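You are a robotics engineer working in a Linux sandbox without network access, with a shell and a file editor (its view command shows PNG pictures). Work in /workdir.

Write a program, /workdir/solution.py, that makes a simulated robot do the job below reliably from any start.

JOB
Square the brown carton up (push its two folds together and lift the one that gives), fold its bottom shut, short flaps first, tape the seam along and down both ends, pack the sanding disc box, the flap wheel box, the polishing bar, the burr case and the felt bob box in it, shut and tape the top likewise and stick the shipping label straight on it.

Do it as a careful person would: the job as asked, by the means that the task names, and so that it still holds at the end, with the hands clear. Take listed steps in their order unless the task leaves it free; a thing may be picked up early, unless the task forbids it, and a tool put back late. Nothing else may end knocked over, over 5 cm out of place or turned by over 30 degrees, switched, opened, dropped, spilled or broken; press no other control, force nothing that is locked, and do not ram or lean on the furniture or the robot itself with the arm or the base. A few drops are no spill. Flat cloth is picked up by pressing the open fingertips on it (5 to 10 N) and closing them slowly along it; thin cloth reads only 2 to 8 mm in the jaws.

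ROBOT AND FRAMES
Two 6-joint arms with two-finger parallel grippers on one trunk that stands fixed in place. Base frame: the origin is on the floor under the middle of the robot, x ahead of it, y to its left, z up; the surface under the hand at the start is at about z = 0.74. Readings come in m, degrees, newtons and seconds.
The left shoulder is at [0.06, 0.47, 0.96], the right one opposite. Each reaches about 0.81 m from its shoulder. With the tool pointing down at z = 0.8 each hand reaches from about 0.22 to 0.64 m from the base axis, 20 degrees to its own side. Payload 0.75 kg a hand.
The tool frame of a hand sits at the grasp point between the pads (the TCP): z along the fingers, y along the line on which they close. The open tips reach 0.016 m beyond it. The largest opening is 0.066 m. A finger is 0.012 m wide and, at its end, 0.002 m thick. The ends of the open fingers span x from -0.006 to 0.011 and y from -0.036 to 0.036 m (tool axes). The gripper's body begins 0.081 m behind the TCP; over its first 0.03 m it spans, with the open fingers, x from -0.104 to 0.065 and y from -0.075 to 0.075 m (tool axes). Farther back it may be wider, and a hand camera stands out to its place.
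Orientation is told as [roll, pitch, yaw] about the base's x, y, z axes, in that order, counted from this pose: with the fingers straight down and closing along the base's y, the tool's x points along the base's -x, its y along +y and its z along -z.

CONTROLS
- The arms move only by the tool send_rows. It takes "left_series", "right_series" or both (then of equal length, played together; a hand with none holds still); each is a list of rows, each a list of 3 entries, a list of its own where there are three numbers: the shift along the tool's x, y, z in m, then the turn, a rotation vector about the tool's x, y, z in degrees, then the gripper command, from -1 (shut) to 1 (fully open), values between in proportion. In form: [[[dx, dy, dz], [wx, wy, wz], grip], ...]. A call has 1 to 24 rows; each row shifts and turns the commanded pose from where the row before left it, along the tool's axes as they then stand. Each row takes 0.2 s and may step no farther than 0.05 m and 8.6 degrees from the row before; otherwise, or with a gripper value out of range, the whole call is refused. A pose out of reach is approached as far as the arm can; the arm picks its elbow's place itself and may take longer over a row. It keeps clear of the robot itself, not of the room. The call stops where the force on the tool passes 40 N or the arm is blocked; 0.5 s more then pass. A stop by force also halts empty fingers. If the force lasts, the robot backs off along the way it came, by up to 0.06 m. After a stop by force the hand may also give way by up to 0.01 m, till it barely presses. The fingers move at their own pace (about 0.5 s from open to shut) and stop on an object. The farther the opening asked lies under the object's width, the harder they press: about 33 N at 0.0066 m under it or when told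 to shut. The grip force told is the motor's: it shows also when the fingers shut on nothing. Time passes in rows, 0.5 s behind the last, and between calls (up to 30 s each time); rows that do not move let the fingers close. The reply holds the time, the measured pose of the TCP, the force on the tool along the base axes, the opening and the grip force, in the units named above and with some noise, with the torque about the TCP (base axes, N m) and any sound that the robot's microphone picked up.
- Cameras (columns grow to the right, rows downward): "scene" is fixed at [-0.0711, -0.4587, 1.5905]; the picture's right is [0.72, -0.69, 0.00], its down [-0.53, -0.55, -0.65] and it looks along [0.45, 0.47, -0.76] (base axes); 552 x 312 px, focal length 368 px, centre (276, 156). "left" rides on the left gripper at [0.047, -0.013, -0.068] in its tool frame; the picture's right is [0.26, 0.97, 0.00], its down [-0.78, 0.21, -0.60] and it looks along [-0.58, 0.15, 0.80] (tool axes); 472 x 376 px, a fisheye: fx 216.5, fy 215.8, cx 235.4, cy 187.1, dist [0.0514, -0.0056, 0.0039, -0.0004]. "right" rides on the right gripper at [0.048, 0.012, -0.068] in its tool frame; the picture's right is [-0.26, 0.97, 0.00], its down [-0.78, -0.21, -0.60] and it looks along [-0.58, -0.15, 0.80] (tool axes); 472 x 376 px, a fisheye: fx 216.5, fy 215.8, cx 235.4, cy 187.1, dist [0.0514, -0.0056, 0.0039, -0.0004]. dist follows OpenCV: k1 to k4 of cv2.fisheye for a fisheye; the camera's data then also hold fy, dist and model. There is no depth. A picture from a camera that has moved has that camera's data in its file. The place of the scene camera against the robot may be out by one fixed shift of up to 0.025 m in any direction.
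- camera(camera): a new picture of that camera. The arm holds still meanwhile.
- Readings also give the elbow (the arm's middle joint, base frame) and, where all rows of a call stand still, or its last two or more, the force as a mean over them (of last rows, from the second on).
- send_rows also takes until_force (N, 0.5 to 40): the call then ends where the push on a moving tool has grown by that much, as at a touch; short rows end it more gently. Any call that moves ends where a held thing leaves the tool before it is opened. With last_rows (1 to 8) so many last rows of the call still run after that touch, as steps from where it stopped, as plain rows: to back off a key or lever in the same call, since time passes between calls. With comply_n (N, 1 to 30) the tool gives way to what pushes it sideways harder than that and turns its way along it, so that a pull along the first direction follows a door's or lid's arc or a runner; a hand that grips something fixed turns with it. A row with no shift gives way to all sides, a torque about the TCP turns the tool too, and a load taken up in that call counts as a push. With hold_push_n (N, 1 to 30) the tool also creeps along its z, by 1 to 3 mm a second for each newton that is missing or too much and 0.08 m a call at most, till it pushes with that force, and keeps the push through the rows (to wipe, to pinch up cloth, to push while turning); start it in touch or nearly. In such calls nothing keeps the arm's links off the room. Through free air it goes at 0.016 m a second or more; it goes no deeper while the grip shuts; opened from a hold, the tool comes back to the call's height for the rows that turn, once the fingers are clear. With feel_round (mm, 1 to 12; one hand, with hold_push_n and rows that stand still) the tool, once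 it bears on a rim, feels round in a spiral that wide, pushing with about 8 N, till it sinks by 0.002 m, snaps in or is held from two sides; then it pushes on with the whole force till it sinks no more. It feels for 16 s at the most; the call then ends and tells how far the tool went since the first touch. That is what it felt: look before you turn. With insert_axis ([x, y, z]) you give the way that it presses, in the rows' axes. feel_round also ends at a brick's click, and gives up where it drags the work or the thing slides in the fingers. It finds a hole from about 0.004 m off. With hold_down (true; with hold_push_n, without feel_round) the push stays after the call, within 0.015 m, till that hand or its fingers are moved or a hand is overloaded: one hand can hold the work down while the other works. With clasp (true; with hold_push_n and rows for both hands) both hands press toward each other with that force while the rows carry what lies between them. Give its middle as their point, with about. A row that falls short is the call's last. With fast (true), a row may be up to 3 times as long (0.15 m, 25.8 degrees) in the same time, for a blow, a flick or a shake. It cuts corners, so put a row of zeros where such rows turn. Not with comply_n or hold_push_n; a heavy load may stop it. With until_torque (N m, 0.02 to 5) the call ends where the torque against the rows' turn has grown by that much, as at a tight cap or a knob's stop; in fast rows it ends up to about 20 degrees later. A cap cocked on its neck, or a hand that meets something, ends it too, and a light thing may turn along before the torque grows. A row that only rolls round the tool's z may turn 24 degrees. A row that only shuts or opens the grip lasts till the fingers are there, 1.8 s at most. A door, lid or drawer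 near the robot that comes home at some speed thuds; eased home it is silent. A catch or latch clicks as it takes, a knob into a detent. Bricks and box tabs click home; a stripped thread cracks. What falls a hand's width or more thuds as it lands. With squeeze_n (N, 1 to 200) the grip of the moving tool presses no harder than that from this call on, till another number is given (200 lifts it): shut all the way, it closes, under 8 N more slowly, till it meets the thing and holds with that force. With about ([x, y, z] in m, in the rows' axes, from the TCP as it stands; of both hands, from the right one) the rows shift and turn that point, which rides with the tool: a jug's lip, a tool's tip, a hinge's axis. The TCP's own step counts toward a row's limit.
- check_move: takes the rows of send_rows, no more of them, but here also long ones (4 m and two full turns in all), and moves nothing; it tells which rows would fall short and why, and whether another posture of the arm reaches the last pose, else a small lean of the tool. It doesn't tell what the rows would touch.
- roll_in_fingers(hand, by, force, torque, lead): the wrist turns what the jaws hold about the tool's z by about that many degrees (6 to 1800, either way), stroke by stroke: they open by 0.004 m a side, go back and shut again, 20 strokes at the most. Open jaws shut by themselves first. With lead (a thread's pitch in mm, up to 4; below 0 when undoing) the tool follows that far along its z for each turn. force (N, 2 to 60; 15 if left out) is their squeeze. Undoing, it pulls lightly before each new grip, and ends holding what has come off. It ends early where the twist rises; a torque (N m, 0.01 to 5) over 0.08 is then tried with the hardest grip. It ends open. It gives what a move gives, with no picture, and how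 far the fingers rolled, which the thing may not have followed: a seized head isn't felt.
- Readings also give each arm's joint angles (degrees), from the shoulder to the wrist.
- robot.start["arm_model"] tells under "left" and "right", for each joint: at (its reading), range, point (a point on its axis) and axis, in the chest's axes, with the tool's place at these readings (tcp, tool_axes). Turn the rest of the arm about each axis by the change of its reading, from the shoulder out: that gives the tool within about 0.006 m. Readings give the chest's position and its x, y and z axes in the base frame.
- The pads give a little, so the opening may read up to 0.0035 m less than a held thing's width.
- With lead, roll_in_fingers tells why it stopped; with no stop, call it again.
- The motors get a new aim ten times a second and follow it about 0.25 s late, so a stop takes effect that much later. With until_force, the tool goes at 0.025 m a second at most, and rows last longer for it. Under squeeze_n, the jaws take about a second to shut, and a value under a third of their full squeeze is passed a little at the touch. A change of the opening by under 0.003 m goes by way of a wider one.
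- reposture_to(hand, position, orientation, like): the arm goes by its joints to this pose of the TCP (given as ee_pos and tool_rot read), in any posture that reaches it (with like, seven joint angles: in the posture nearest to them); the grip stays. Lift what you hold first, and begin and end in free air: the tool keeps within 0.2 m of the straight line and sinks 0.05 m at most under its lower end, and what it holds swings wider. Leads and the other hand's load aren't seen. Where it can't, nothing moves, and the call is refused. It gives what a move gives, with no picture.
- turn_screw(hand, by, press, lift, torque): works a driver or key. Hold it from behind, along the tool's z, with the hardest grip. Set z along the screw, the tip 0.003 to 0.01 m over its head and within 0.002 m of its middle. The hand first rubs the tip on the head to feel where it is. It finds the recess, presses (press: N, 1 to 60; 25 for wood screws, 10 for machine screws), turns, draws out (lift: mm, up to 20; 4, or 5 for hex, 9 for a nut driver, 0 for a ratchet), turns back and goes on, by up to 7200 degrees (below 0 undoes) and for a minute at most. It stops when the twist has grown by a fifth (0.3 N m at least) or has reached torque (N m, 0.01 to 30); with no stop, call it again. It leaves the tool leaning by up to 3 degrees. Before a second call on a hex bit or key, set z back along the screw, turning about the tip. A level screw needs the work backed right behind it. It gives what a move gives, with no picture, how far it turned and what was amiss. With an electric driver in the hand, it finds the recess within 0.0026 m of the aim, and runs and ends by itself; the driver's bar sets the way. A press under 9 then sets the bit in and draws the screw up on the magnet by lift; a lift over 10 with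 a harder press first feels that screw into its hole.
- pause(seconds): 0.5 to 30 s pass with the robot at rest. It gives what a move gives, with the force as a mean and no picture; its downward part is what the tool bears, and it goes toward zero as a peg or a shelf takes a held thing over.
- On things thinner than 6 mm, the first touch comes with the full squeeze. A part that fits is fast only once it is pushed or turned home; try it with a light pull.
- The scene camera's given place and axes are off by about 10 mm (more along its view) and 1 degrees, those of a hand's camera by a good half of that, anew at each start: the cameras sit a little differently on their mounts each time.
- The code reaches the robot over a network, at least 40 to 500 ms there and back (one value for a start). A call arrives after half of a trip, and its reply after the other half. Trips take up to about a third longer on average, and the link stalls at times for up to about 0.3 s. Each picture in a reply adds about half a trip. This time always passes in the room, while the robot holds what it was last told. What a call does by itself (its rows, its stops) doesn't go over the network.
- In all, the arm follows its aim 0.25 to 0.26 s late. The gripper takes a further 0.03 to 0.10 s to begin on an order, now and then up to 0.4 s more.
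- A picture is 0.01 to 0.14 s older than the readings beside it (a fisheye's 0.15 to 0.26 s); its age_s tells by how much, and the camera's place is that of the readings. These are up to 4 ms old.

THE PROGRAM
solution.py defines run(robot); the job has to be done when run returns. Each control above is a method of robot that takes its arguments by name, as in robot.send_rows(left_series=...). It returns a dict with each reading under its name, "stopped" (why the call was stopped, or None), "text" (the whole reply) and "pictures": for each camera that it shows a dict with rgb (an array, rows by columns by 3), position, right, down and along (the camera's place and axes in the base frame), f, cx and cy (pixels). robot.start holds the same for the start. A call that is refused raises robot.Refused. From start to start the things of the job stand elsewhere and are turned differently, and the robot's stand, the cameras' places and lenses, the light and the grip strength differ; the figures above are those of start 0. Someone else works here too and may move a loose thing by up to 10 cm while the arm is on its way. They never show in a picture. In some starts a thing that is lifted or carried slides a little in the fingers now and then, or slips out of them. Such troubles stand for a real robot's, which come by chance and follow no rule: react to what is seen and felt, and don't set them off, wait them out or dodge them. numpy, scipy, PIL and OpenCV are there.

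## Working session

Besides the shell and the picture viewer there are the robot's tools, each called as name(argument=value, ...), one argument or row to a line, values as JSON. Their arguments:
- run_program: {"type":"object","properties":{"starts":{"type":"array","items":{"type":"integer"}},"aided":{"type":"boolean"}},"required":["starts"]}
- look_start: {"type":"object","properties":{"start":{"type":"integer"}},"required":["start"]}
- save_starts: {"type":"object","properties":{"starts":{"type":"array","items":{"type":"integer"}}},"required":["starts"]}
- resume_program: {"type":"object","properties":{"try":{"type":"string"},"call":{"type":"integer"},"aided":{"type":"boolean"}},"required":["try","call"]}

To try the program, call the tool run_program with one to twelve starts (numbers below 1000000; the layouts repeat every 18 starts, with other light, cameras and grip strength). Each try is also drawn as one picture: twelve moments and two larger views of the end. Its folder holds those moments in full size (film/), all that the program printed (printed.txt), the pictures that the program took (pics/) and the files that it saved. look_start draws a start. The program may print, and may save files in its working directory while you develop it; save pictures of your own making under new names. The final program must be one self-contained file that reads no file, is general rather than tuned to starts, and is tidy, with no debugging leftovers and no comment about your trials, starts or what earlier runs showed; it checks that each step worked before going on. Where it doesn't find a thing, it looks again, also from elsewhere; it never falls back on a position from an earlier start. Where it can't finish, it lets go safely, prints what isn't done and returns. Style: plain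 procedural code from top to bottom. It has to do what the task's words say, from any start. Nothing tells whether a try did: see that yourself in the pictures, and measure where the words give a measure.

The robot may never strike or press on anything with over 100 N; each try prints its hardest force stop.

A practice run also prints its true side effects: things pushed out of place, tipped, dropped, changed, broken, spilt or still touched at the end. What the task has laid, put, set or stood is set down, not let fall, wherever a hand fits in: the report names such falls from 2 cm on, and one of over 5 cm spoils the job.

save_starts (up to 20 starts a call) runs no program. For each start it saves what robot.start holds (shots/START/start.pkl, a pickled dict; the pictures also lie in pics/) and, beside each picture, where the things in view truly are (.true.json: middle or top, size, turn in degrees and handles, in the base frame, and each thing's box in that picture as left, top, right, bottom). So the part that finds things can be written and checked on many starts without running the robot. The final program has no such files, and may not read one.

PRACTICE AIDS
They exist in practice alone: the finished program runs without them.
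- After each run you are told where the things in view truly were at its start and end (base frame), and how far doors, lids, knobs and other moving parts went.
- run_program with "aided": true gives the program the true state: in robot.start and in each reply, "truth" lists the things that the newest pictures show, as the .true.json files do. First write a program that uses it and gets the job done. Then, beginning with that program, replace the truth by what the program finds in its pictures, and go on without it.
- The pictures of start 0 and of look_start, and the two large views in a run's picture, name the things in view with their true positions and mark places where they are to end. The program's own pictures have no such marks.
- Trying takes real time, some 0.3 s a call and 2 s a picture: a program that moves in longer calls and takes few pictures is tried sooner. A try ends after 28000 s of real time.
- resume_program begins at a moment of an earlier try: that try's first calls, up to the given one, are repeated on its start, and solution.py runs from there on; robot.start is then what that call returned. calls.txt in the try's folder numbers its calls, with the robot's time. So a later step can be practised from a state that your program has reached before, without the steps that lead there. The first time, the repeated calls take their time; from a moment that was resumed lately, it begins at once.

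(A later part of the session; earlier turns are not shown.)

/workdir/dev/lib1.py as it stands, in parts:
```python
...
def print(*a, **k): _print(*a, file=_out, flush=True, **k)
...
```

```bash
cd /workdir && for f in dev/vis0.py dev/a2.py dev/a3.py dev/e2.py dev/map.py b.py dry.py o.sh c.sh mont.py crop.py; do echo "### $f"; cat $f; done; ls shots/3 shots/3/pics; cat shots/3/pics/000_scene.true.json | head -c 5000
```

```text
### dev/vis0.py
import sys; sys.path.insert(0,'/workdir/dev')
from lib0 import *
def cam_of(pic):
    R=np.column_stack([pic['right'],pic['down'],pic['along']]); u,_,vt=np.linalg.svd(R)
    return np.array(pic['position']),u@vt
def proj(pic,P,cam=None):
    c,R=cam if cam is not None else cam_of(pic)
    X=(np.asarray(P,float)-c)@R
    if 'dist' not in pic: return np.stack([X[...,0]/X[...,2]*pic['f']+pic['cx'],X[...,1]/X[...,2]*pic['f']+pic['cy']],-1)
    r=np.hypot(X[...,0],X[...,1])+1e-12; t=np.arctan2(r,X[...,2]); k=pic['dist']
    d=t*(1+k[0]*t**2+k[1]*t**4+k[2]*t**6+k[3]*t**8)/r
    return np.stack([X[...,0]*d*pic['f']+pic['cx'],X[...,1]*d*pic['fy']+pic['cy']],-1)
def rays(pic,uv,cam=None):
    c,R=cam if cam is not None else cam_of(pic)
    uv=np.asarray(uv,float)
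    x=(uv[...,0]-pic['cx'])/pic['f']; y=(uv[...,1]-pic['cy'])/pic.get('fy',pic['f'])
    if 'dist' not in pic:
        d=np.stack([x,y,np.ones_like(x)],-1); d/=np.linalg.norm(d,axis=-1,keepdims=True); return d@R.T
    td=np.hypot(x,y)+1e-12; t=td.copy(); k=pic['dist']
    for _ in range(12): t=td/(1+k[0]*t**2+k[1]*t**4+k[2]*t**6+k[3]*t**8)
    return np.stack([x/td*np.sin(t),y/td*np.sin(t),np.cos(t)],-1)@R.T
def seg(a,b,n=30): return np.linspace(a,b,n)
### dev/a2.py
from vis0 import *
from scipy.ndimage import map_coordinates, gaussian_filter
from scipy.optimize import least_squares
import re
L=pickle.load(open('/workdir/runs/004_start13/log.pkl','rb'))
Q=[eval(l.split(' q ')[1]) for l in open('/workdir/runs/004_start13/printed.txt') if ' q ' in l]
FF=[eval(l.split(' F ')[1].split(' w ')[0]) for l in open('/workdir/runs/004_start13/printed.txt') if ' q ' in l]
st=pickle.load(open('/workdir/shots/13/start.pkl','rb'))
mount={}
for h in SH:
    p=V(*st['arm_model'][h]['tcp'])+V(*st['chest position']); R=np.array(st['arm_model'][h]['tool_axes']).T
    c,C=cam_of(st['pictures'][h]); mount[h]=(R.T@(c-p),R.T@C); print(mount[h])
def model(g):
    # g: half widths, ends
    wb,wl,yr,yl,yrf,ylf=g
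    E=[]
    cx=0.345
    for s in(-1,1):
        E.append((V(cx+s*wb,-0.1,0.752),V(cx+s*wb,0.1,0.752),V(s,0,0),'e'))
        E.append((V(cx+s*wl,0.12,0.752),V(cx+s*wl,0.25,0.748),V(s,0,0),'e'))
        E.append((V(cx+s*0.055,yrf,0.752),V(cx+s*0.115,yrf,0.752),V(0,-1,0),'e'))
        E.append((V(cx+s*0.055,ylf,0.7475),V(cx+s*0.115,ylf,0.7475),V(0,1,0),'e'))
        E.append((V(cx+s*0.055,0.11,0.752),V(cx+s*0.115,0.11,0.752),V(0,1,0),'l'))
    E.append((V(cx-0.04,yr,0.752),V(cx+0.04,yr,0.752),V(0,-1,0),'e'))
    E.append((V(cx-0.04,yl,0.7475),V(cx+0.04,yl,0.7475),V(0,1,0),'e'))
    P=[];N=[];K=[];T=[]
    for a,b,n,k in E:
        m=int(np.linalg.norm(a-b)/0.00501)
        P+=list(seg(a,b,m));N+=[n]*m;K+=[k]*m;T+=[unit(b-a)]*m
    return np.array(P),np.array(N),np.array(K),np.array(T)
def sil(P,N,K,c):
    P=P.copy(); near=(((c-P)*N).sum(1)>0)&(K=='e'); P[near,2]=0.745; return P
def apply(cam,x): return cam[0]+x[:3],Rot.from_rotvec(x[3:]).as_matrix()@cam[1]
def match(pic,cam,g,rad):
    im=pic['rgb'].astype(float); lum=im.sum(2); ch=gaussian_filter((im[...,0]-im[...,2]),0.7)
    P,N,K,T=model(g); P=sil(P,N,K,cam[0]); u=proj(pic,P,cam); t=proj(pic,P+T*1e-3,cam)-u; n=np.stack([-t[:,1],t[:,0]],1); n/=np.linalg.norm(n,axis=1,keepdims=True)
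    n*=np.sign(((proj(pic,P+N*1e-3,cam)-u)*n).sum(1))[:,None]
    s=np.arange(-rad-4,rad+4.01,0.25); pts=u[:,None]+n[:,None]*s[None,:,None]
    c=map_coordinates(ch,[pts[...,1],pts[...,0]],order=1); l=map_coordinates(lum,[pts[...,1],pts[...,0]],order=1)
    k=16; mid=slice(k,-k)
    e=(c[:,k-4:-k-4]-c[:,k+4:-k+4])*((c[:,:-2*k]>25)&(c[:,2*k:]<-8))
    ln=(np.minimum(l[:,:-2*k],l[:,2*k:])-(l[:,mid]+l[:,k-4:-k-4]+l[:,k+4:-k+4])/3)*((c[:,:-2*k]>25)&(c[:,2*k:]>25))/3
    sc=np.where((K=='e')[:,None],e,ln); j=sc.argmax(1); good=sc.max(1)>12
    return good,u+n*s[mid][j][:,None],n
g=V(0.1235,0.12,-0.11,0.26,-0.107,0.257)
res=[]
for (tag,h,r),q,F in zip(L,Q,FF):
    if tag!='cal': continue
    pic=r['pictures'][h]; cam0=cam_of(pic); x=np.zeros(6)
    for rad in [32,20,10,5,3]:
        good,m,n=match(pic,apply(cam0,x),g,rad); P,N,K,T=model(g); P=sil(P,N,K,cam0[0])
        f=lambda x: np.r_[((proj(pic,P,apply(cam0,x))-m)*n).sum(1)[good],x[:3]*20]
        o=least_squares(f,x,loss='soft_l1',f_scale=0.5); x=o.x
    res.append(dict(h=h,pic=pic,cam0=cam0,x=x,good=good,m=m,n=n,q=q,F=F))
def tot(y):
    g=y[:6]; P,N,K,T=model(g); out=[]
    for i,d in enumerate(res):
        out.append(((proj(d['pic'],sil(P,N,K,d['cam0'][0]),apply(d['cam0'],y[6+6*i:12+6*i]))-d['m'])*d['n']).sum(1)[d['good']])
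    return np.concatenate(out+[[(g[3]-g[2]-0.37)*1e5]])
o=least_squares(tot,np.concatenate([g]+[d['x'] for d in res]),loss='soft_l1',f_scale=0.5,max_nfev=6,x_scale=0.01)
print(o.x[:6],np.std(o.fun))
out=[]
for i,d in enumerate(res):
    h=d['h']; c,C=apply(d['cam0'],o.x[6+6*i:12+6*i]); R=C@mount[h][1].T; p=c-R@mount[h][0]
    R0=d['cam0'][1]@mount[h][1].T; p0=d['cam0'][0]-R0@mount[h][0]
    print(h,d['good'].sum(),'dp',np.round((p-p0)*1000,1),'rotW',np.round(Rot.from_matrix(R@R0.T).as_rotvec(degrees=True),1),'rotT',np.round(Rot.from_matrix(R0.T@R).as_rotvec(degrees=True),1),d['q'])
    out.append(dict(h=h,p0=p0,R0=R0,p=p,R=R,q=d['q'],F=d['F']))
pickle.dump(out,open('cal13.pkl','wb'))
### dev/a3.py
from vis0 import *
D=pickle.load(open('cal13.pkl','rb'))
def skew(v): return np.array([[0,-v[2],v[1]],[v[2],0,-v[0]],[-v[1],v[0],0]])
def chain(h,q):
    s=-1 if h=='left' else 1
    q=[q[0],q[1],q[3],q[4],q[5],q[6]]
    A=rot(UP,s*q[0]); y=A[:,1]; e=SH[h]+A@rot([0,1,0],q[1]+11.23)@UP*0.3059; F=A@rot([0,1,0],q[1]+q[2]); w=e+F[:,2]*0.3
    G=F@rot(UP,s*q[3]); H=G@rot([0,1,0],q[4]); R=H@rot(UP,s*q[5])
    return [(SH[h],UP),(SH[h],y),(e,y),(w,F[:,2]),(w,G[:,1]),(w,H[:,2])],w+R[:,2]*0.1997,R,e,w
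for h in SH:
    DD=[d for d in D if d['h']==h]
    def cols(d):
        J,p,R,e,w=chain(h,d['q']); C={}
        Jc=np.array([np.r_[np.cross(a,p-o),a] for o,a in J]).T
        C['joint']=Jc
        C['jrot']=Jc*V(0,0,0,1,1,1)[:,None]
        C['jpos']=(Jc*V(1,1,1,0,0,0)[:,None])[:,:5]
        C['mount']=np.block([[R,-skew(p-(p+R@CAMP[h]))@R],[np.zeros((3,3)),R]])
        C['base']=np.eye(6)[:,:3]
        C['baser']=np.vstack([-skew(p-SH[h]),np.eye(3)])[:,:2]
        masses=[((SH[h]+e)/2,0.8,1),((e+w)/2,0.7,2),(w+R[:,2]*0.08,0.8,5)]
        tau=np.array([sum(np.dot(np.cross(c-o,V(0,0,-9.8*m)),a) for c,m,k in masses if k>=i) for i,(o,a) in enumerate(J)])
        C['sag']=(Jc*tau)[:,1:5]
        C['sagr']=C['sag']*V(0,0,0,1,1,1)[:,None];C['sagp']=C['sag']*V(1,1,1,0,0,0)[:,None]
        C['play']=(Jc*np.tanh(tau/0.05))[:,3:5]
        return C,p
    print(h,'fk err',np.round([np.linalg.norm(cols(d)[1]-d['p0'])*1000 for d in DD],1))
    for use in [['jrot','jpos','mount'],['jrot','jpos','mount','base'],['jrot','jpos','mount','sagr','sagp'],['jrot','jpos','mount','sag'],['jrot','base','mount']]:
        A=np.vstack([np.hstack([cols(d)[0][k] for k in use]) for d in DD]); b=np.concatenate([np.r_[d['p']-d['p0'],Rot.from_matrix(d['R']@d['R0'].T).as_rotvec()] for d in DD])
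        W=np.tile([1,1,1,.2,.2,.2],len(DD))
        x=np.linalg.lstsq(A*W[:,None],b*W,rcond=None)[0]; r=(b-A@x).reshape(-1,6)
        print(use,'rms mm',np.round(r[:,:3].std(0)*1000,2),'deg',np.round(np.degrees(r[:,3:].std(0)),2))
        i=0
        for k in use:
            n=cols(DD[0])[0][k].shape[1]; v=x[i:i+n]; i+=n
            print('     ',k,np.round(v*1000,1) if k=='base' else (np.round(np.r_[v[:3]*1000,np.degrees(v[3:])],2) if k=='mount' else np.round(np.degrees(v),2)),end='')
        print()
### dev/e2.py
def ok(h, p, R):
    q = ik(h, p, R)
    return q is not None and q[2] > 28 and q[1] < 66 and 12 < q[4] < 120 and abs(q[5]) < 165 and abs(q[3]) < 160 and q[2] < 165
def safe(h, p, R):
    return all(ok(h, *g) for g in line(S.cmd[h], (p, R), 20))
def view(h, target, R, off, lift=True):
    p = V(*target) - R @ V(*off)
    if not ok(h, p, R): print('skip', target); return
    hi = S.cmd[h][0].copy(); hi[2] = max(hi[2], 0.9)
    move(**{h: (hi, None)}, step=0.045)
    hi = p.copy(); hi[2] = max(hi[2], 0.9)
    if not safe(h, hi, R): print('unsafe', target); return
    move(**{h: (hi, R)}, step=0.045)
    move(**{h: (p, R)}); show(h); snap(h, 'view')
def run(robot):
    init(robot)
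    move(left=([0.3, 0.5, 1.05], DOWN), right=([0.35, -0.3, 1.0], DOWN))
    head = [0.5, -0.235, 0.795]
    for yaw, tilt, off in [(0, 25, (-0.01, 0, 0.03)), (60, 25, (-0.01, 0, 0.03)), (120, 0, (-0.02, 0, 0.03)), (-60, 0, (-0.02, 0, 0.03)), (-90, 0, (-0.04, 0, 0.0)), (-120, 25, (-0.01, 0, 0.03)), (-120, 0, (-0.04, 0, -0.02))]:
        view('right', head, rot(UP, yaw) @ rot([0, 1, 0], tilt) @ DOWN, off)
    move(right=(S.cmd['right'][0] + V(0, 0, 0.15), None))
    move(right=([0.35, -0.3, 1.0], DOWN))
    lab = [0.44, 0.395, 0.815]
    for yaw, tilt, off in [(0, 25, (-0.02, 0, 0.04)), (0, -20, (-0.02, 0, 0.035)), (-80, 0, (-0.08, 0, 0.0))]:
        view('left', lab, rot(UP, yaw) @ rot([0, 1, 0], tilt) @ DOWN, off)
    move(left=(S.cmd['left'][0] + V(0, 0, 0.15), None))
    move(left=([0.3, 0.5, 1.05], DOWN))
    rng = np.random.default_rng(0)
    for h, s in (('right', 1), ('left', -1)):
        move(**{h: ([0.3, -s * 0.15, 1.0], rot(UP, s * 40) @ DOWN)})
        n = 0
        while n < 24:
            z = unit(V(rng.uniform(-0.3, 1.0), s * rng.uniform(-0.2, 1.3), -1))
            R = frame(z, x=rot(UP, s * 50 + rng.uniform(-130, 130)) @ V(-1, 0, 0))
            d = R @ V(-0.4, 0, 0.9)
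            if d[2] > -0.6: continue
            p = V(0.345, 0.075, 0.75) - d * rng.uniform(0.2, 0.33) - R @ CAMP[h]
            if p[2] < 0.85 or not safe(h, p, R): continue
            move(**{h: (p, R)}, step=0.045); show(h); snap(h, 'cal'); n += 1
        move(**{h: ([0.3, -s * 0.15, 1.0], rot(UP, s * 40) @ DOWN)})
        move(**{h: ([0.3, -s * 0.5, 1.05], DOWN)})
    dump()
### dev/map.py
import json,pickle,numpy as np,cv2,sys
sys.path.insert(0,'dev')
ims=[]
S=400
for s in range(18):
    st=pickle.load(open(f'shots/{s}/start.pkl','rb'))
    c=st['pictures']['scene']
    ys=0.7-np.arange(500)/S; xs=0.95-np.arange(330)/S
    X,Y=np.meshgrid(xs,ys,indexing='ij')
    P=np.stack([X,Y,X*0+0.74],-1)-np.array(c['position'])
    d=P@np.array(c['along'])
    u=c['cx']+c['f']*(P@np.array(c['right']))/d; v=c['cy']+c['f']*(P@np.array(c['down']))/d
    im=cv2.remap(np.ascontiguousarray(c['rgb'][...,::-1]),u.astype('f4'),v.astype('f4'),cv2.INTER_LINEAR)
    T={}
    for k in('scene','left','right'):
        try:
            for t in json.load(open(f'shots/{s}/pics/000_{k}.true.json'))['things']: T[t['name']]=t
        except Exception: pass
    px=lambda p:(int((0.7-p[1])*S),int((0.95-p[0])*S))
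    for n,t in T.items():
        if 'size' in t and 'centre' in t:
            a=np.radians(t['yaw']);ex=np.array([np.cos(a),np.sin(a)]);ey=np.array([-ex[1],ex[0]]);c0=np.array(t['centre'][:2]);sx,sy=t['size'][:2]
            if n=='brown carton': c0=c0+ex*0.075;sx,sy=0.37,0.248
            cv2.polylines(im,[np.array([px(c0+ex*i*sx/2+ey*j*sy/2) for i,j in((1,1),(1,-1),(-1,-1),(-1,1))])],True,(0,255,255),1)
    for x in(0.2,0.4,0.6,0.8):
        for y in(-0.4,-0.2,0,0.2,0.4,0.6): cv2.drawMarker(im,px((x,y)),(255,255,255) if (x,y)!=(0.4,0) else (0,0,255),0,6)
    cv2.circle(im,px((0.06,-0.47)),int(0.57*S),(255,0,255),1)
    cv2.putText(im,str(s),(4,16),0,0.6,(0,255,0),2)
    ims.append(im)
cv2.imwrite('view/a.png',np.vstack([np.hstack(ims[i:i+3]) for i in range(0,18,3)]))
### b.py
#!/usr/bin/env python3
# b.py parts... [@run:call]  -> solution.py
import sys,glob,pickle
src=''
for a in sys.argv[1:]:
    if a.startswith('@'):
        run,call=a[1:].split(':'); d=glob.glob('runs/%03d_*'%int(run))[0]
        t=[float(l.split()[1]) for l in open(d+'/calls.txt') if l.split()[0]==call][0]
        L=pickle.load(open(d+'/log.pkl','rb'))
        c=[r for k,_,r in L if 'state' in r and r['t']<=t+0.051]
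        print('resume state at',c[-1]['t'],'for',t,d)
        src+='\nRESUME = %r\n'%(c[-1]['state'],)
    else: src+=open('dev/%s.py'%a).read()+'\n'
open('solution.py','w').write(src)
compile(src,'s','exec')
### dry.py
#!/usr/bin/env python3
# dry.py run[:call] : run solution.py on a perfect kinematic mock (truth frozen at that moment)
import sys,glob,pickle,os,numpy as np
run,_,call=sys.argv[1].partition(':'); d=glob.glob('runs/%03d_*'%int(run))[0]
L=pickle.load(open(d+'/log.pkl','rb'))
st=pickle.load(open('shots/%d/start.pkl'%(int(d.split('start')[1])%18),'rb'))
if call:
    t=[float(l.split()[1]) for l in open(d+'/calls.txt') if l.split()[0]==call][0]
    st=dict(st,**[r for k,_,r in L if 'state' in r and r['t']<=t+0.051][-1])
else: st['truth']=[r for k,_,r in L if 'truth' in r][0]['truth']
src=open('solution.py').read(); os.chdir('/tmp')
G={'MOCK':1}; exec(compile(src,'/workdir/solution.py','exec'),G)
class R:
    start=st; t=0
    class Refused(Exception): pass
    def rep(s):
        r=dict(st,stopped=None,text='t:',t=round(s.t,1))
        for h in('left','right'):
            if hasattr(G['S'],'q'): r[h+'_joint angles']=np.insert(G['S'].q[h]*G['SIGN'][h],2,0)
        return r
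    def send_rows(s,**k): s.t+=.9+.2*len(k.get('left_series') or k.get('right_series')); return s.rep()
    def pause(s,seconds): s.t+=seconds; return s.rep()
    def camera(s,**k): return s.rep()
G['brief']=lambda *a:None
G['run'](R()); print(open('/tmp/out.txt').read()[-3000:], 'time',G['S'].last['t'])
### o.sh
#!/bin/bash
date +%T; R=$(ls -d runs/* | tail -1); cat $R/out.txt; tail -1 $R/calls.txt; ./last.sh ${1:-1.0} ${2:-3} ${3:-1} ${4:-100}
### c.sh
#!/bin/bash
# c.sh scale x0,y0,x1,y1 camera first count : crops of last run's pictures
R=$(ls -d runs/* | tail -1); date +%T; cut -c1-160 $R/out.txt; ./crop.py $1 $(ls $R/pics/*_$3.png | tail -n +${4:-2} | head -${5:-8} | sed "s/$/:$2/")
### mont.py
import sys,cv2,numpy as np,glob
# usage: mont.py out scale cols files...
out,sc,cols=sys.argv[1],float(sys.argv[2]),int(sys.argv[3])
ims=[]
for f in sys.argv[4:]:
    im=cv2.imread(f)
    if f.endswith('left.png') or f.endswith('right.png'): im=im[::-1,::-1]
    im=cv2.resize(im,None,fx=sc,fy=sc,interpolation=cv2.INTER_CUBIC if sc>1 else cv2.INTER_AREA)
    p=f.split('/')
    cv2.putText(im,(p[1] if len(p)>2 else '')+' '+p[-1][:-4],(4,14),0,0.45,(0,255,255),1)
    ims.append(im)
H=max(i.shape[0] for i in ims);W=max(i.shape[1] for i in ims)
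rows=(len(ims)+cols-1)//cols
M=np.zeros((H*rows,W*cols,3),np.uint8)
for k,i in enumerate(ims): M[k//cols*H:k//cols*H+i.shape[0],k%cols*W:k%cols*W+i.shape[1]]=i
cv2.imwrite(out,M)
### crop.py
#!/usr/bin/env python3
# crop.py scale file:x0,y0,x1,y1 ...  -> view/a.png
import sys,cv2,numpy as np
sc=float(sys.argv[1]); ims=[]
for a in sys.argv[2:]:
    f,_,b=a.partition(':'); im=cv2.imread(f)
    if f.endswith('left.png') or f.endswith('right.png'): im=im[::-1,::-1]
    if b: x0,y0,x1,y1=map(int,b.split(',')); im=im[y0:y1,x0:x1]
    ims.append(cv2.resize(im,None,fx=sc,fy=sc,interpolation=cv2.INTER_CUBIC))
H=max(i.shape[0] for i in ims)
cv2.imwrite('view/a.png',np.hstack([np.pad(i,((0,H-i.shape[0]),(0,4),(0,0))) for i in ims]))
shots/3:
pics
start.pkl

shots/3/pics:
000_left.json
000_left.png
000_left.true.json
000_right.json
000_right.png
000_right.true.json
000_scene.json
000_scene.png
000_scene.true.json
{"time_s": 0.0, "things": [{"name": "brown carton", "centre": [0.316, 0.054, 0.742], "size": [0.22, 0.096, 0.004], "yaw": -73.0, "tilt": 0, "foot_top_z": [0.74, 0.743]}, {"name": "sanding disc box", "centre": [0.608, 0.221, 0.759], "size": [0.056, 0.056, 0.038], "yaw": 14.0, "tilt": 0, "foot_top_z": [0.74, 0.778]}, {"name": "brown carton inside", "top": [0.276, 0.042, 0.818], "size": [0.208, 0.138], "yaw": -73.0}, {"name": "flap wheel box", "centre": [0.385, 0.429, 0.758], "size": [0.09, 0.046, 0.036], "yaw": 79.0, "tilt": 0, "foot_top_z": [0.74, 0.776], "box": [189, 86, 210, 110]}, {"name": "polishing bar", "centre": [0.412, 0.289, 0.753], "size": [0.1, 0.036, 0.026], "yaw": -106.0, "tilt": 0, "foot_top_z": [0.74, 0.766], "box": [217, 104, 236, 128]}, {"name": "burr case", "centre": [0.431, -0.4, 0.751], "size": [0.08, 0.045, 0.022], "yaw": -46.0, "tilt": 0, "foot_top_z":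 [0.74, 0.762], "box": [357, 231, 388, 253]}, {"name": "felt bob box", "centre": [0.302, -0.423, 0.757], "size": [0.054, 0.044, 0.034], "yaw": 90.0, "tilt": 0, "foot_top_z": [0.74, 0.774], "box": [332, 258, 360, 288]}, {"name": "shipping label", "centre": [0.552, 0.386, 0.815], "size": [0.06, 0.09, 0.0], "yaw": -120.0, "tilt": 0, "foot_top_z": [0.814, 0.816], "box": [229, 69, 255, 81]}, {"name": "brown carton back wall", "centre": [0.36, -0.089, 0.751], "moves": "turns", "axis": [-0.96, -0.29, 0.0], "pivot": [0.393, -0.194, 0.749], "now": 178.0, "shut_open": [90.0, 0.0], "box": [244, 163, 321, 213]}, {"name": "brown carton back bottom flap", "centre": [0.278, -0.114, 0.751], "handles": [[0.26, -0.157, 0.751]], "moves": "turns", "axis": [0.29, -0.96, 0.0], "pivot": [0.314, -0.103, 0.751], "now": 0.0, "shut_open": [90.0, 0.0], "box": [230, 181, 303, 224]}, {"name": "brown carton back top flap", "centre": [0.443, -0.064, 0.751], "handles": [[0.471, -0.055, 0.751]], "moves": "turns", "axis": [-0.29, 0.96, 0.0], "pivot": [0.406, -0.075, 0.751], "now": 0.0, "shut_open": [90.0, 0.0], "box": [306, 169, 328, 191]}, {"name": "brown carton front bottom flap", "centre": [0.234, 0.029, 0.742], "handles": [[0.195, 0.054, 0.742]], "moves": "turns", "axis": [-0.29, 0.96, 0.0], "pivot": [0.27, 0.04, 0.742], "now": 0.0, "shut_open": [90.0, 0.0], "box": [229, 181, 248, 208]}, {"name": "brown carton left wall", "centre": [0.306, 0.088, 0.748], "moves": "turns", "axis": [-0.96, -0.29, 0.0], "pivot": [0.328, 0.016, 0.749], "now": 2.0, "shut_open": [90.0, 0.0], "box": [208, 145, 261, 179]}, {"name": "brown carton front top flap", "centre": [0.399, 0.08, 0.742], "handles": [[0.427, 0.088, 0.742]], "moves": "turns", "axis": [0.29, -0.96, 0.0], "pivot": [0.362, 0.069, 0.742], "now": 0.0, "shut_open":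 [90.0, 0.0]}, {"name": "red tape gun", "centre": [0.476, -0.228, 0.769], "size": [0.307, 0.125, 0.058], "yaw": 11.0, "tilt": 0, "foot_top_z": [0.74, 0.798], "handles": [[0.387, -0.263, 0.769]], "box": [313, 165, 385, 232]}, {"name": "brown carton left bottom flap", "centre": [0.227, 0.064, 0.748], "handles": [[0.206, 0.032, 0.749]], "moves": "turns", "axis": [0.29, -0.96, 0.03], "pivot": [0.264, 0.075, 0.748], "now": 0.0, "shut_open": [90.0, 0.0], "box": [202, 161, 244, 195]}]}
```

```bash
cd /workdir && python3 dev/map.py && python3 -c "
import pickle
st=pickle.load(open('shots/3/start.pkl','rb'))
for k,v in st.items():
    if k=='pictures':
        for c,p in v.items(): print(c,{a:(b if a!='rgb' else b.shape) for a,b in p.items()})
    else: print(k,str(v)[:1500])
"; nproc; free -g; df -h /workdir
```

```text
stopped None
text t: 0.0
left_ee_pos: [0.339, 0.2455, 1.0623]
left_tool_rot: [0.4, 0.5, -0.1]
left_ft_force: [-0.4, -0.9, 0.3]
left_ft_torque: [0.01, -0.01, -0.02]
left_grip_width: 0.0659
left_grasp_force: 0.1
left_joint angles: [38.8, 0.1, 0.0, 89.4, 0.1, 91.1, 38.7]
left_elbow: [0.1069, 0.4319, 1.2601]
right_ee_pos: [0.344, -0.0837, 0.9959]
right_tool_rot: [-0.7, 0.4, 0.0]
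right_ft_force: [-0.2, -0.4, -0.2]
right_ft_torque: [-0.02, 0.03, -0.02]
right_grip_width: 0.0659
right_grasp_force: 0.1
right_joint angles: [53.7, 25.5, 0.0, 66.4, 0.0, 89.0, 53.6]
right_elbow: [0.168, -0.3231, 1.205]
chest position: [0.0001, 0.0, 0.9599]
chest axes: [[1.0, -0.0004, 0.0], [0.0004, 1.0, 0.0], [0.0, 0.0, 1.0]]
t 0.0
left_ee_pos [0.339, 0.2455, 1.0623]
left_tool_rot [0.4, 0.5, -0.1]
left_ft_force [-0.4, -0.9, 0.3]
left_ft_torque [0.01, -0.01, -0.02]
left_grip_width 0.0659
left_grasp_force 0.1
left_joint angles [38.8, 0.1, 0.0, 89.4, 0.1, 91.1, 38.7]
left_elbow [0.1069, 0.4319, 1.2601]
right_ee_pos [0.344, -0.0837, 0.9959]
right_tool_rot [-0.7, 0.4, 0.0]
right_ft_force [-0.2, -0.4, -0.2]
right_ft_torque [-0.02, 0.03, -0.02]
right_grip_width 0.0659
right_grasp_force 0.1
right_joint angles [53.7, 25.5, 0.0, 66.4, 0.0, 89.0, 53.6]
right_elbow [0.168, -0.3231, 1.205]
chest position [0.0001, 0.0, 0.9599]
chest axes [[1.0, -0.0004, 0.0], [0.0004, 1.0, 0.0], [0.0, 0.0, 1.0]]
scene {'position': array([-0.2077, -0.7269,  1.7756]), 'right': array([ 0.7745, -0.6325,  0.    ]), 'down': array([-0.4536, -0.5554, -0.697 ]), 'along': array([ 0.4409,  0.5399, -0.7171]), 'f': 428.6, 'cx': 276.0, 'cy': 156.0, 'age_s': 0.093, 'rgb': (312, 552, 3)}
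right {'position': array([ 0.2965, -0.0697,  1.0638]), 'right': array([ 0.2556,  0.9667, -0.0116]), 'down': array([ 0.7798, -0.199 ,  0.5935]), 'along': array([ 0.5715, -0.1607, -0.8047]), 'f': 216.5, 'cx': 235.4, 'cy': 187.1, 'fy': 215.8, 'dist': array([ 0.0514, -0.0056,  0.0039, -0.0004]), 'model': 'fisheye', 'age_s': 0.216, 'rgb': (376, 472, 3)}
left {'position': array([0.2913, 0.2325, 1.1308]), 'right': array([-0.2545,  0.967 ,  0.0096]), 'down': array([0.7811, 0.1998, 0.5915]), 'along': array([ 0.5701,  0.1581, -0.8062]), 'f': 216.5, 'cx': 235.4, 'cy': 187.1, 'fy': 215.8, 'dist': array([ 0.0514, -0.0056,  0.0039, -0.0004]), 'model': 'fisheye', 'age_s': 0.233, 'rgb': (376, 472, 3)}
arm_model {'left': {'at': [38.8, 0.14, 0.0, 89.43, 0.07, 91.1, 38.72], 'range': [[-175.0, 175.0], [-104.0, 70.0], [0.0, 0.0], [2.0, 178.0], [-175.0, 175.0], [-105.0, 126.0], [-175.0, 175.0]], 'point': [[0.06, 0.47, -0.048], [0.06, 0.47, 0.0], [0.06, 0.47, 0.0], [0.107, 0.4322, 0.2998], [0.2629, 0.3069, 0.3013], [0.3408, 0.2442, 0.3021], [0.3397, 0.2449, 0.1973]], 'axis': [[0.0, 0.0, -1.0], [0.6266, 0.7793, 0.0], [0.0, 0.0, 0.0], [0.6266, 0.7793, 0.0], [-0.7793, 0.6266, -0.0074], [0.6266, 0.7793, -0.0012], [0.01, -0.0065, 0.9999]], 'slides': [False, False, False, False, False, False, False], 'tcp': [0.3389, 0.2455, 0.1023], 'tool_axes': [[-1.0, 0.0007, 0.0092], [0.0008, 1.0, 0.0065], [-0.0092, 0.0065, -0.9999]]}, 'right': {'at': [53.7, 25.45, 0.0, 66.39, -0.02, 88.97, 53.6], 'range': [[-175.0, 175.0], [-104.0, 70.0], [0.0, 0.0], [2.0, 178.0], [-175.0, 175.0], [-105.0, 126.0], [-175.0, 175.0]], 'point': [[0.06, -0.47, -0.0481], [0.06, -0.47, 0.0], [0.06, -0.47, 0.0], [0.1682, -0.3228, 0.2453], [0.2865, -0.1617, 0.2388], [0.3457, -0.0811, 0.2356], [0.3449, -0.0823, 0.1309]], 'axis': [[0.0, 0.0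, 1.0], [-0.8059, 0.5921, 0.0], [0.0, 0.0, 0.0], [-0.8059, 0.5921, 0.0], [0.5918, 0.8055, -0.0322], [-0.8059, 0.5921, -0.0004], [-0.008, -0.0116, -0.9999]], 'slides': [False, False, False, False, False, False, False], 'tcp': [0.3442, -0.0834, 0.0359], 'tool_axes': [[-1.0, -0.0008, 0.0072], [-0.0009, 0.9999, -0.0116], [-0.0072, -0.0116, -0.9999]]}}
2
               total        used        free      shared  buff/cache   available
Mem:               3           0           3           0           0           3
Swap:              0           0           0
Filesystem      Size  Used Avail Use% Mounted on
/dev/vda        252G  1.9G   80G   3% /
```

View /workdir/view/a.png

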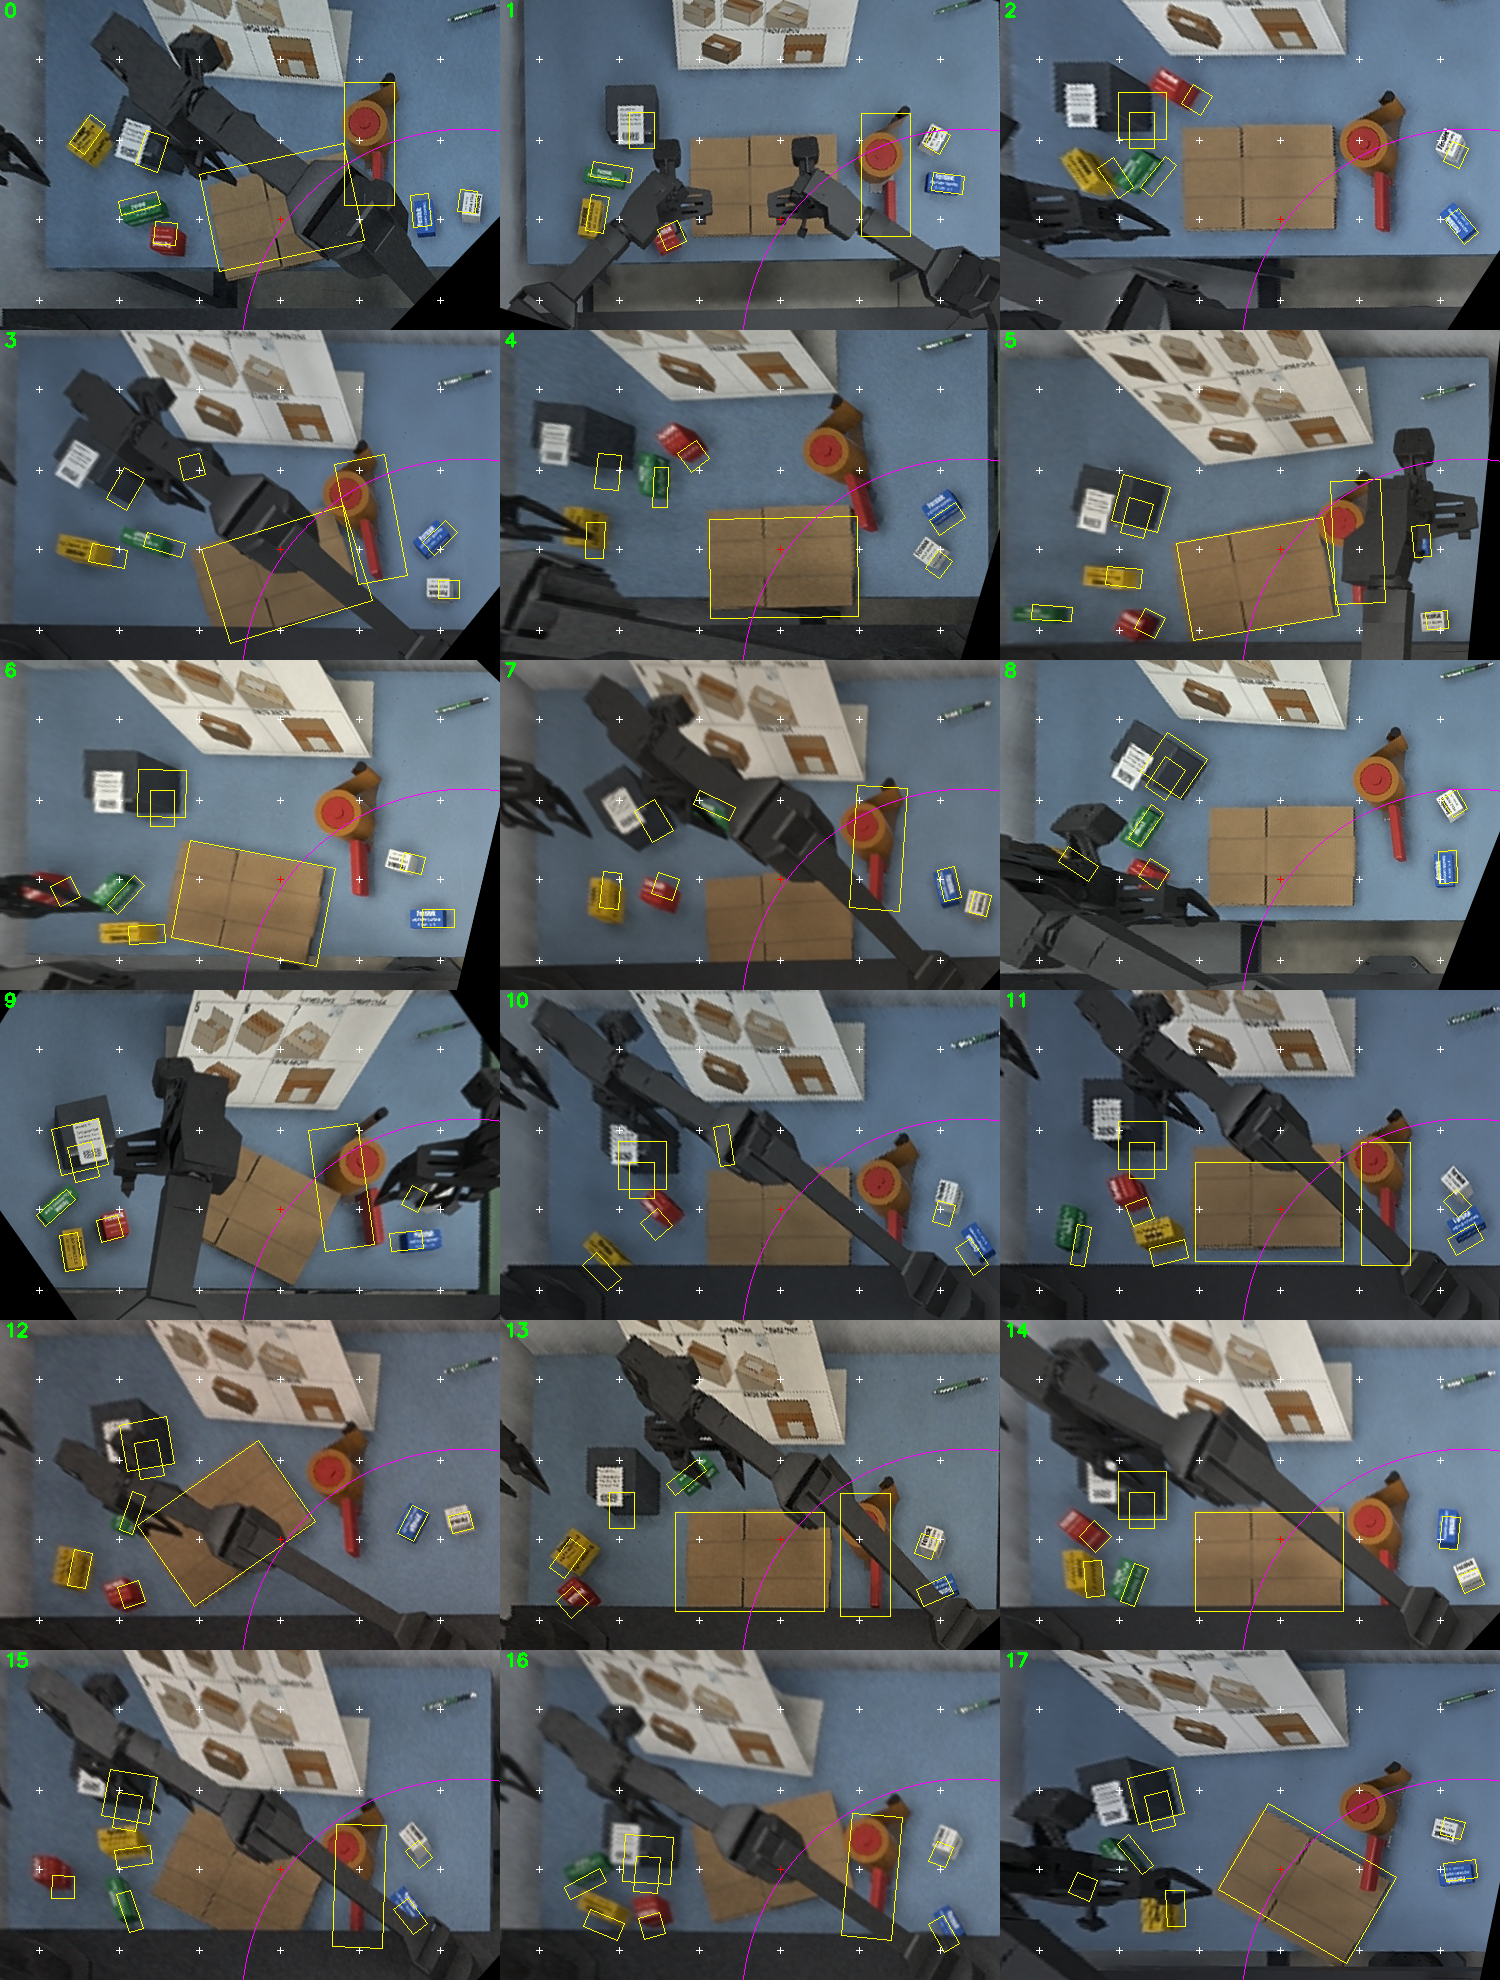

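```bash
cd /workdir && python3 mont.py view/a.png 0.8 4 shots/{0,2,5,9,11,14}/pics/000_{left,right}.png
```

```text
(no output)
```

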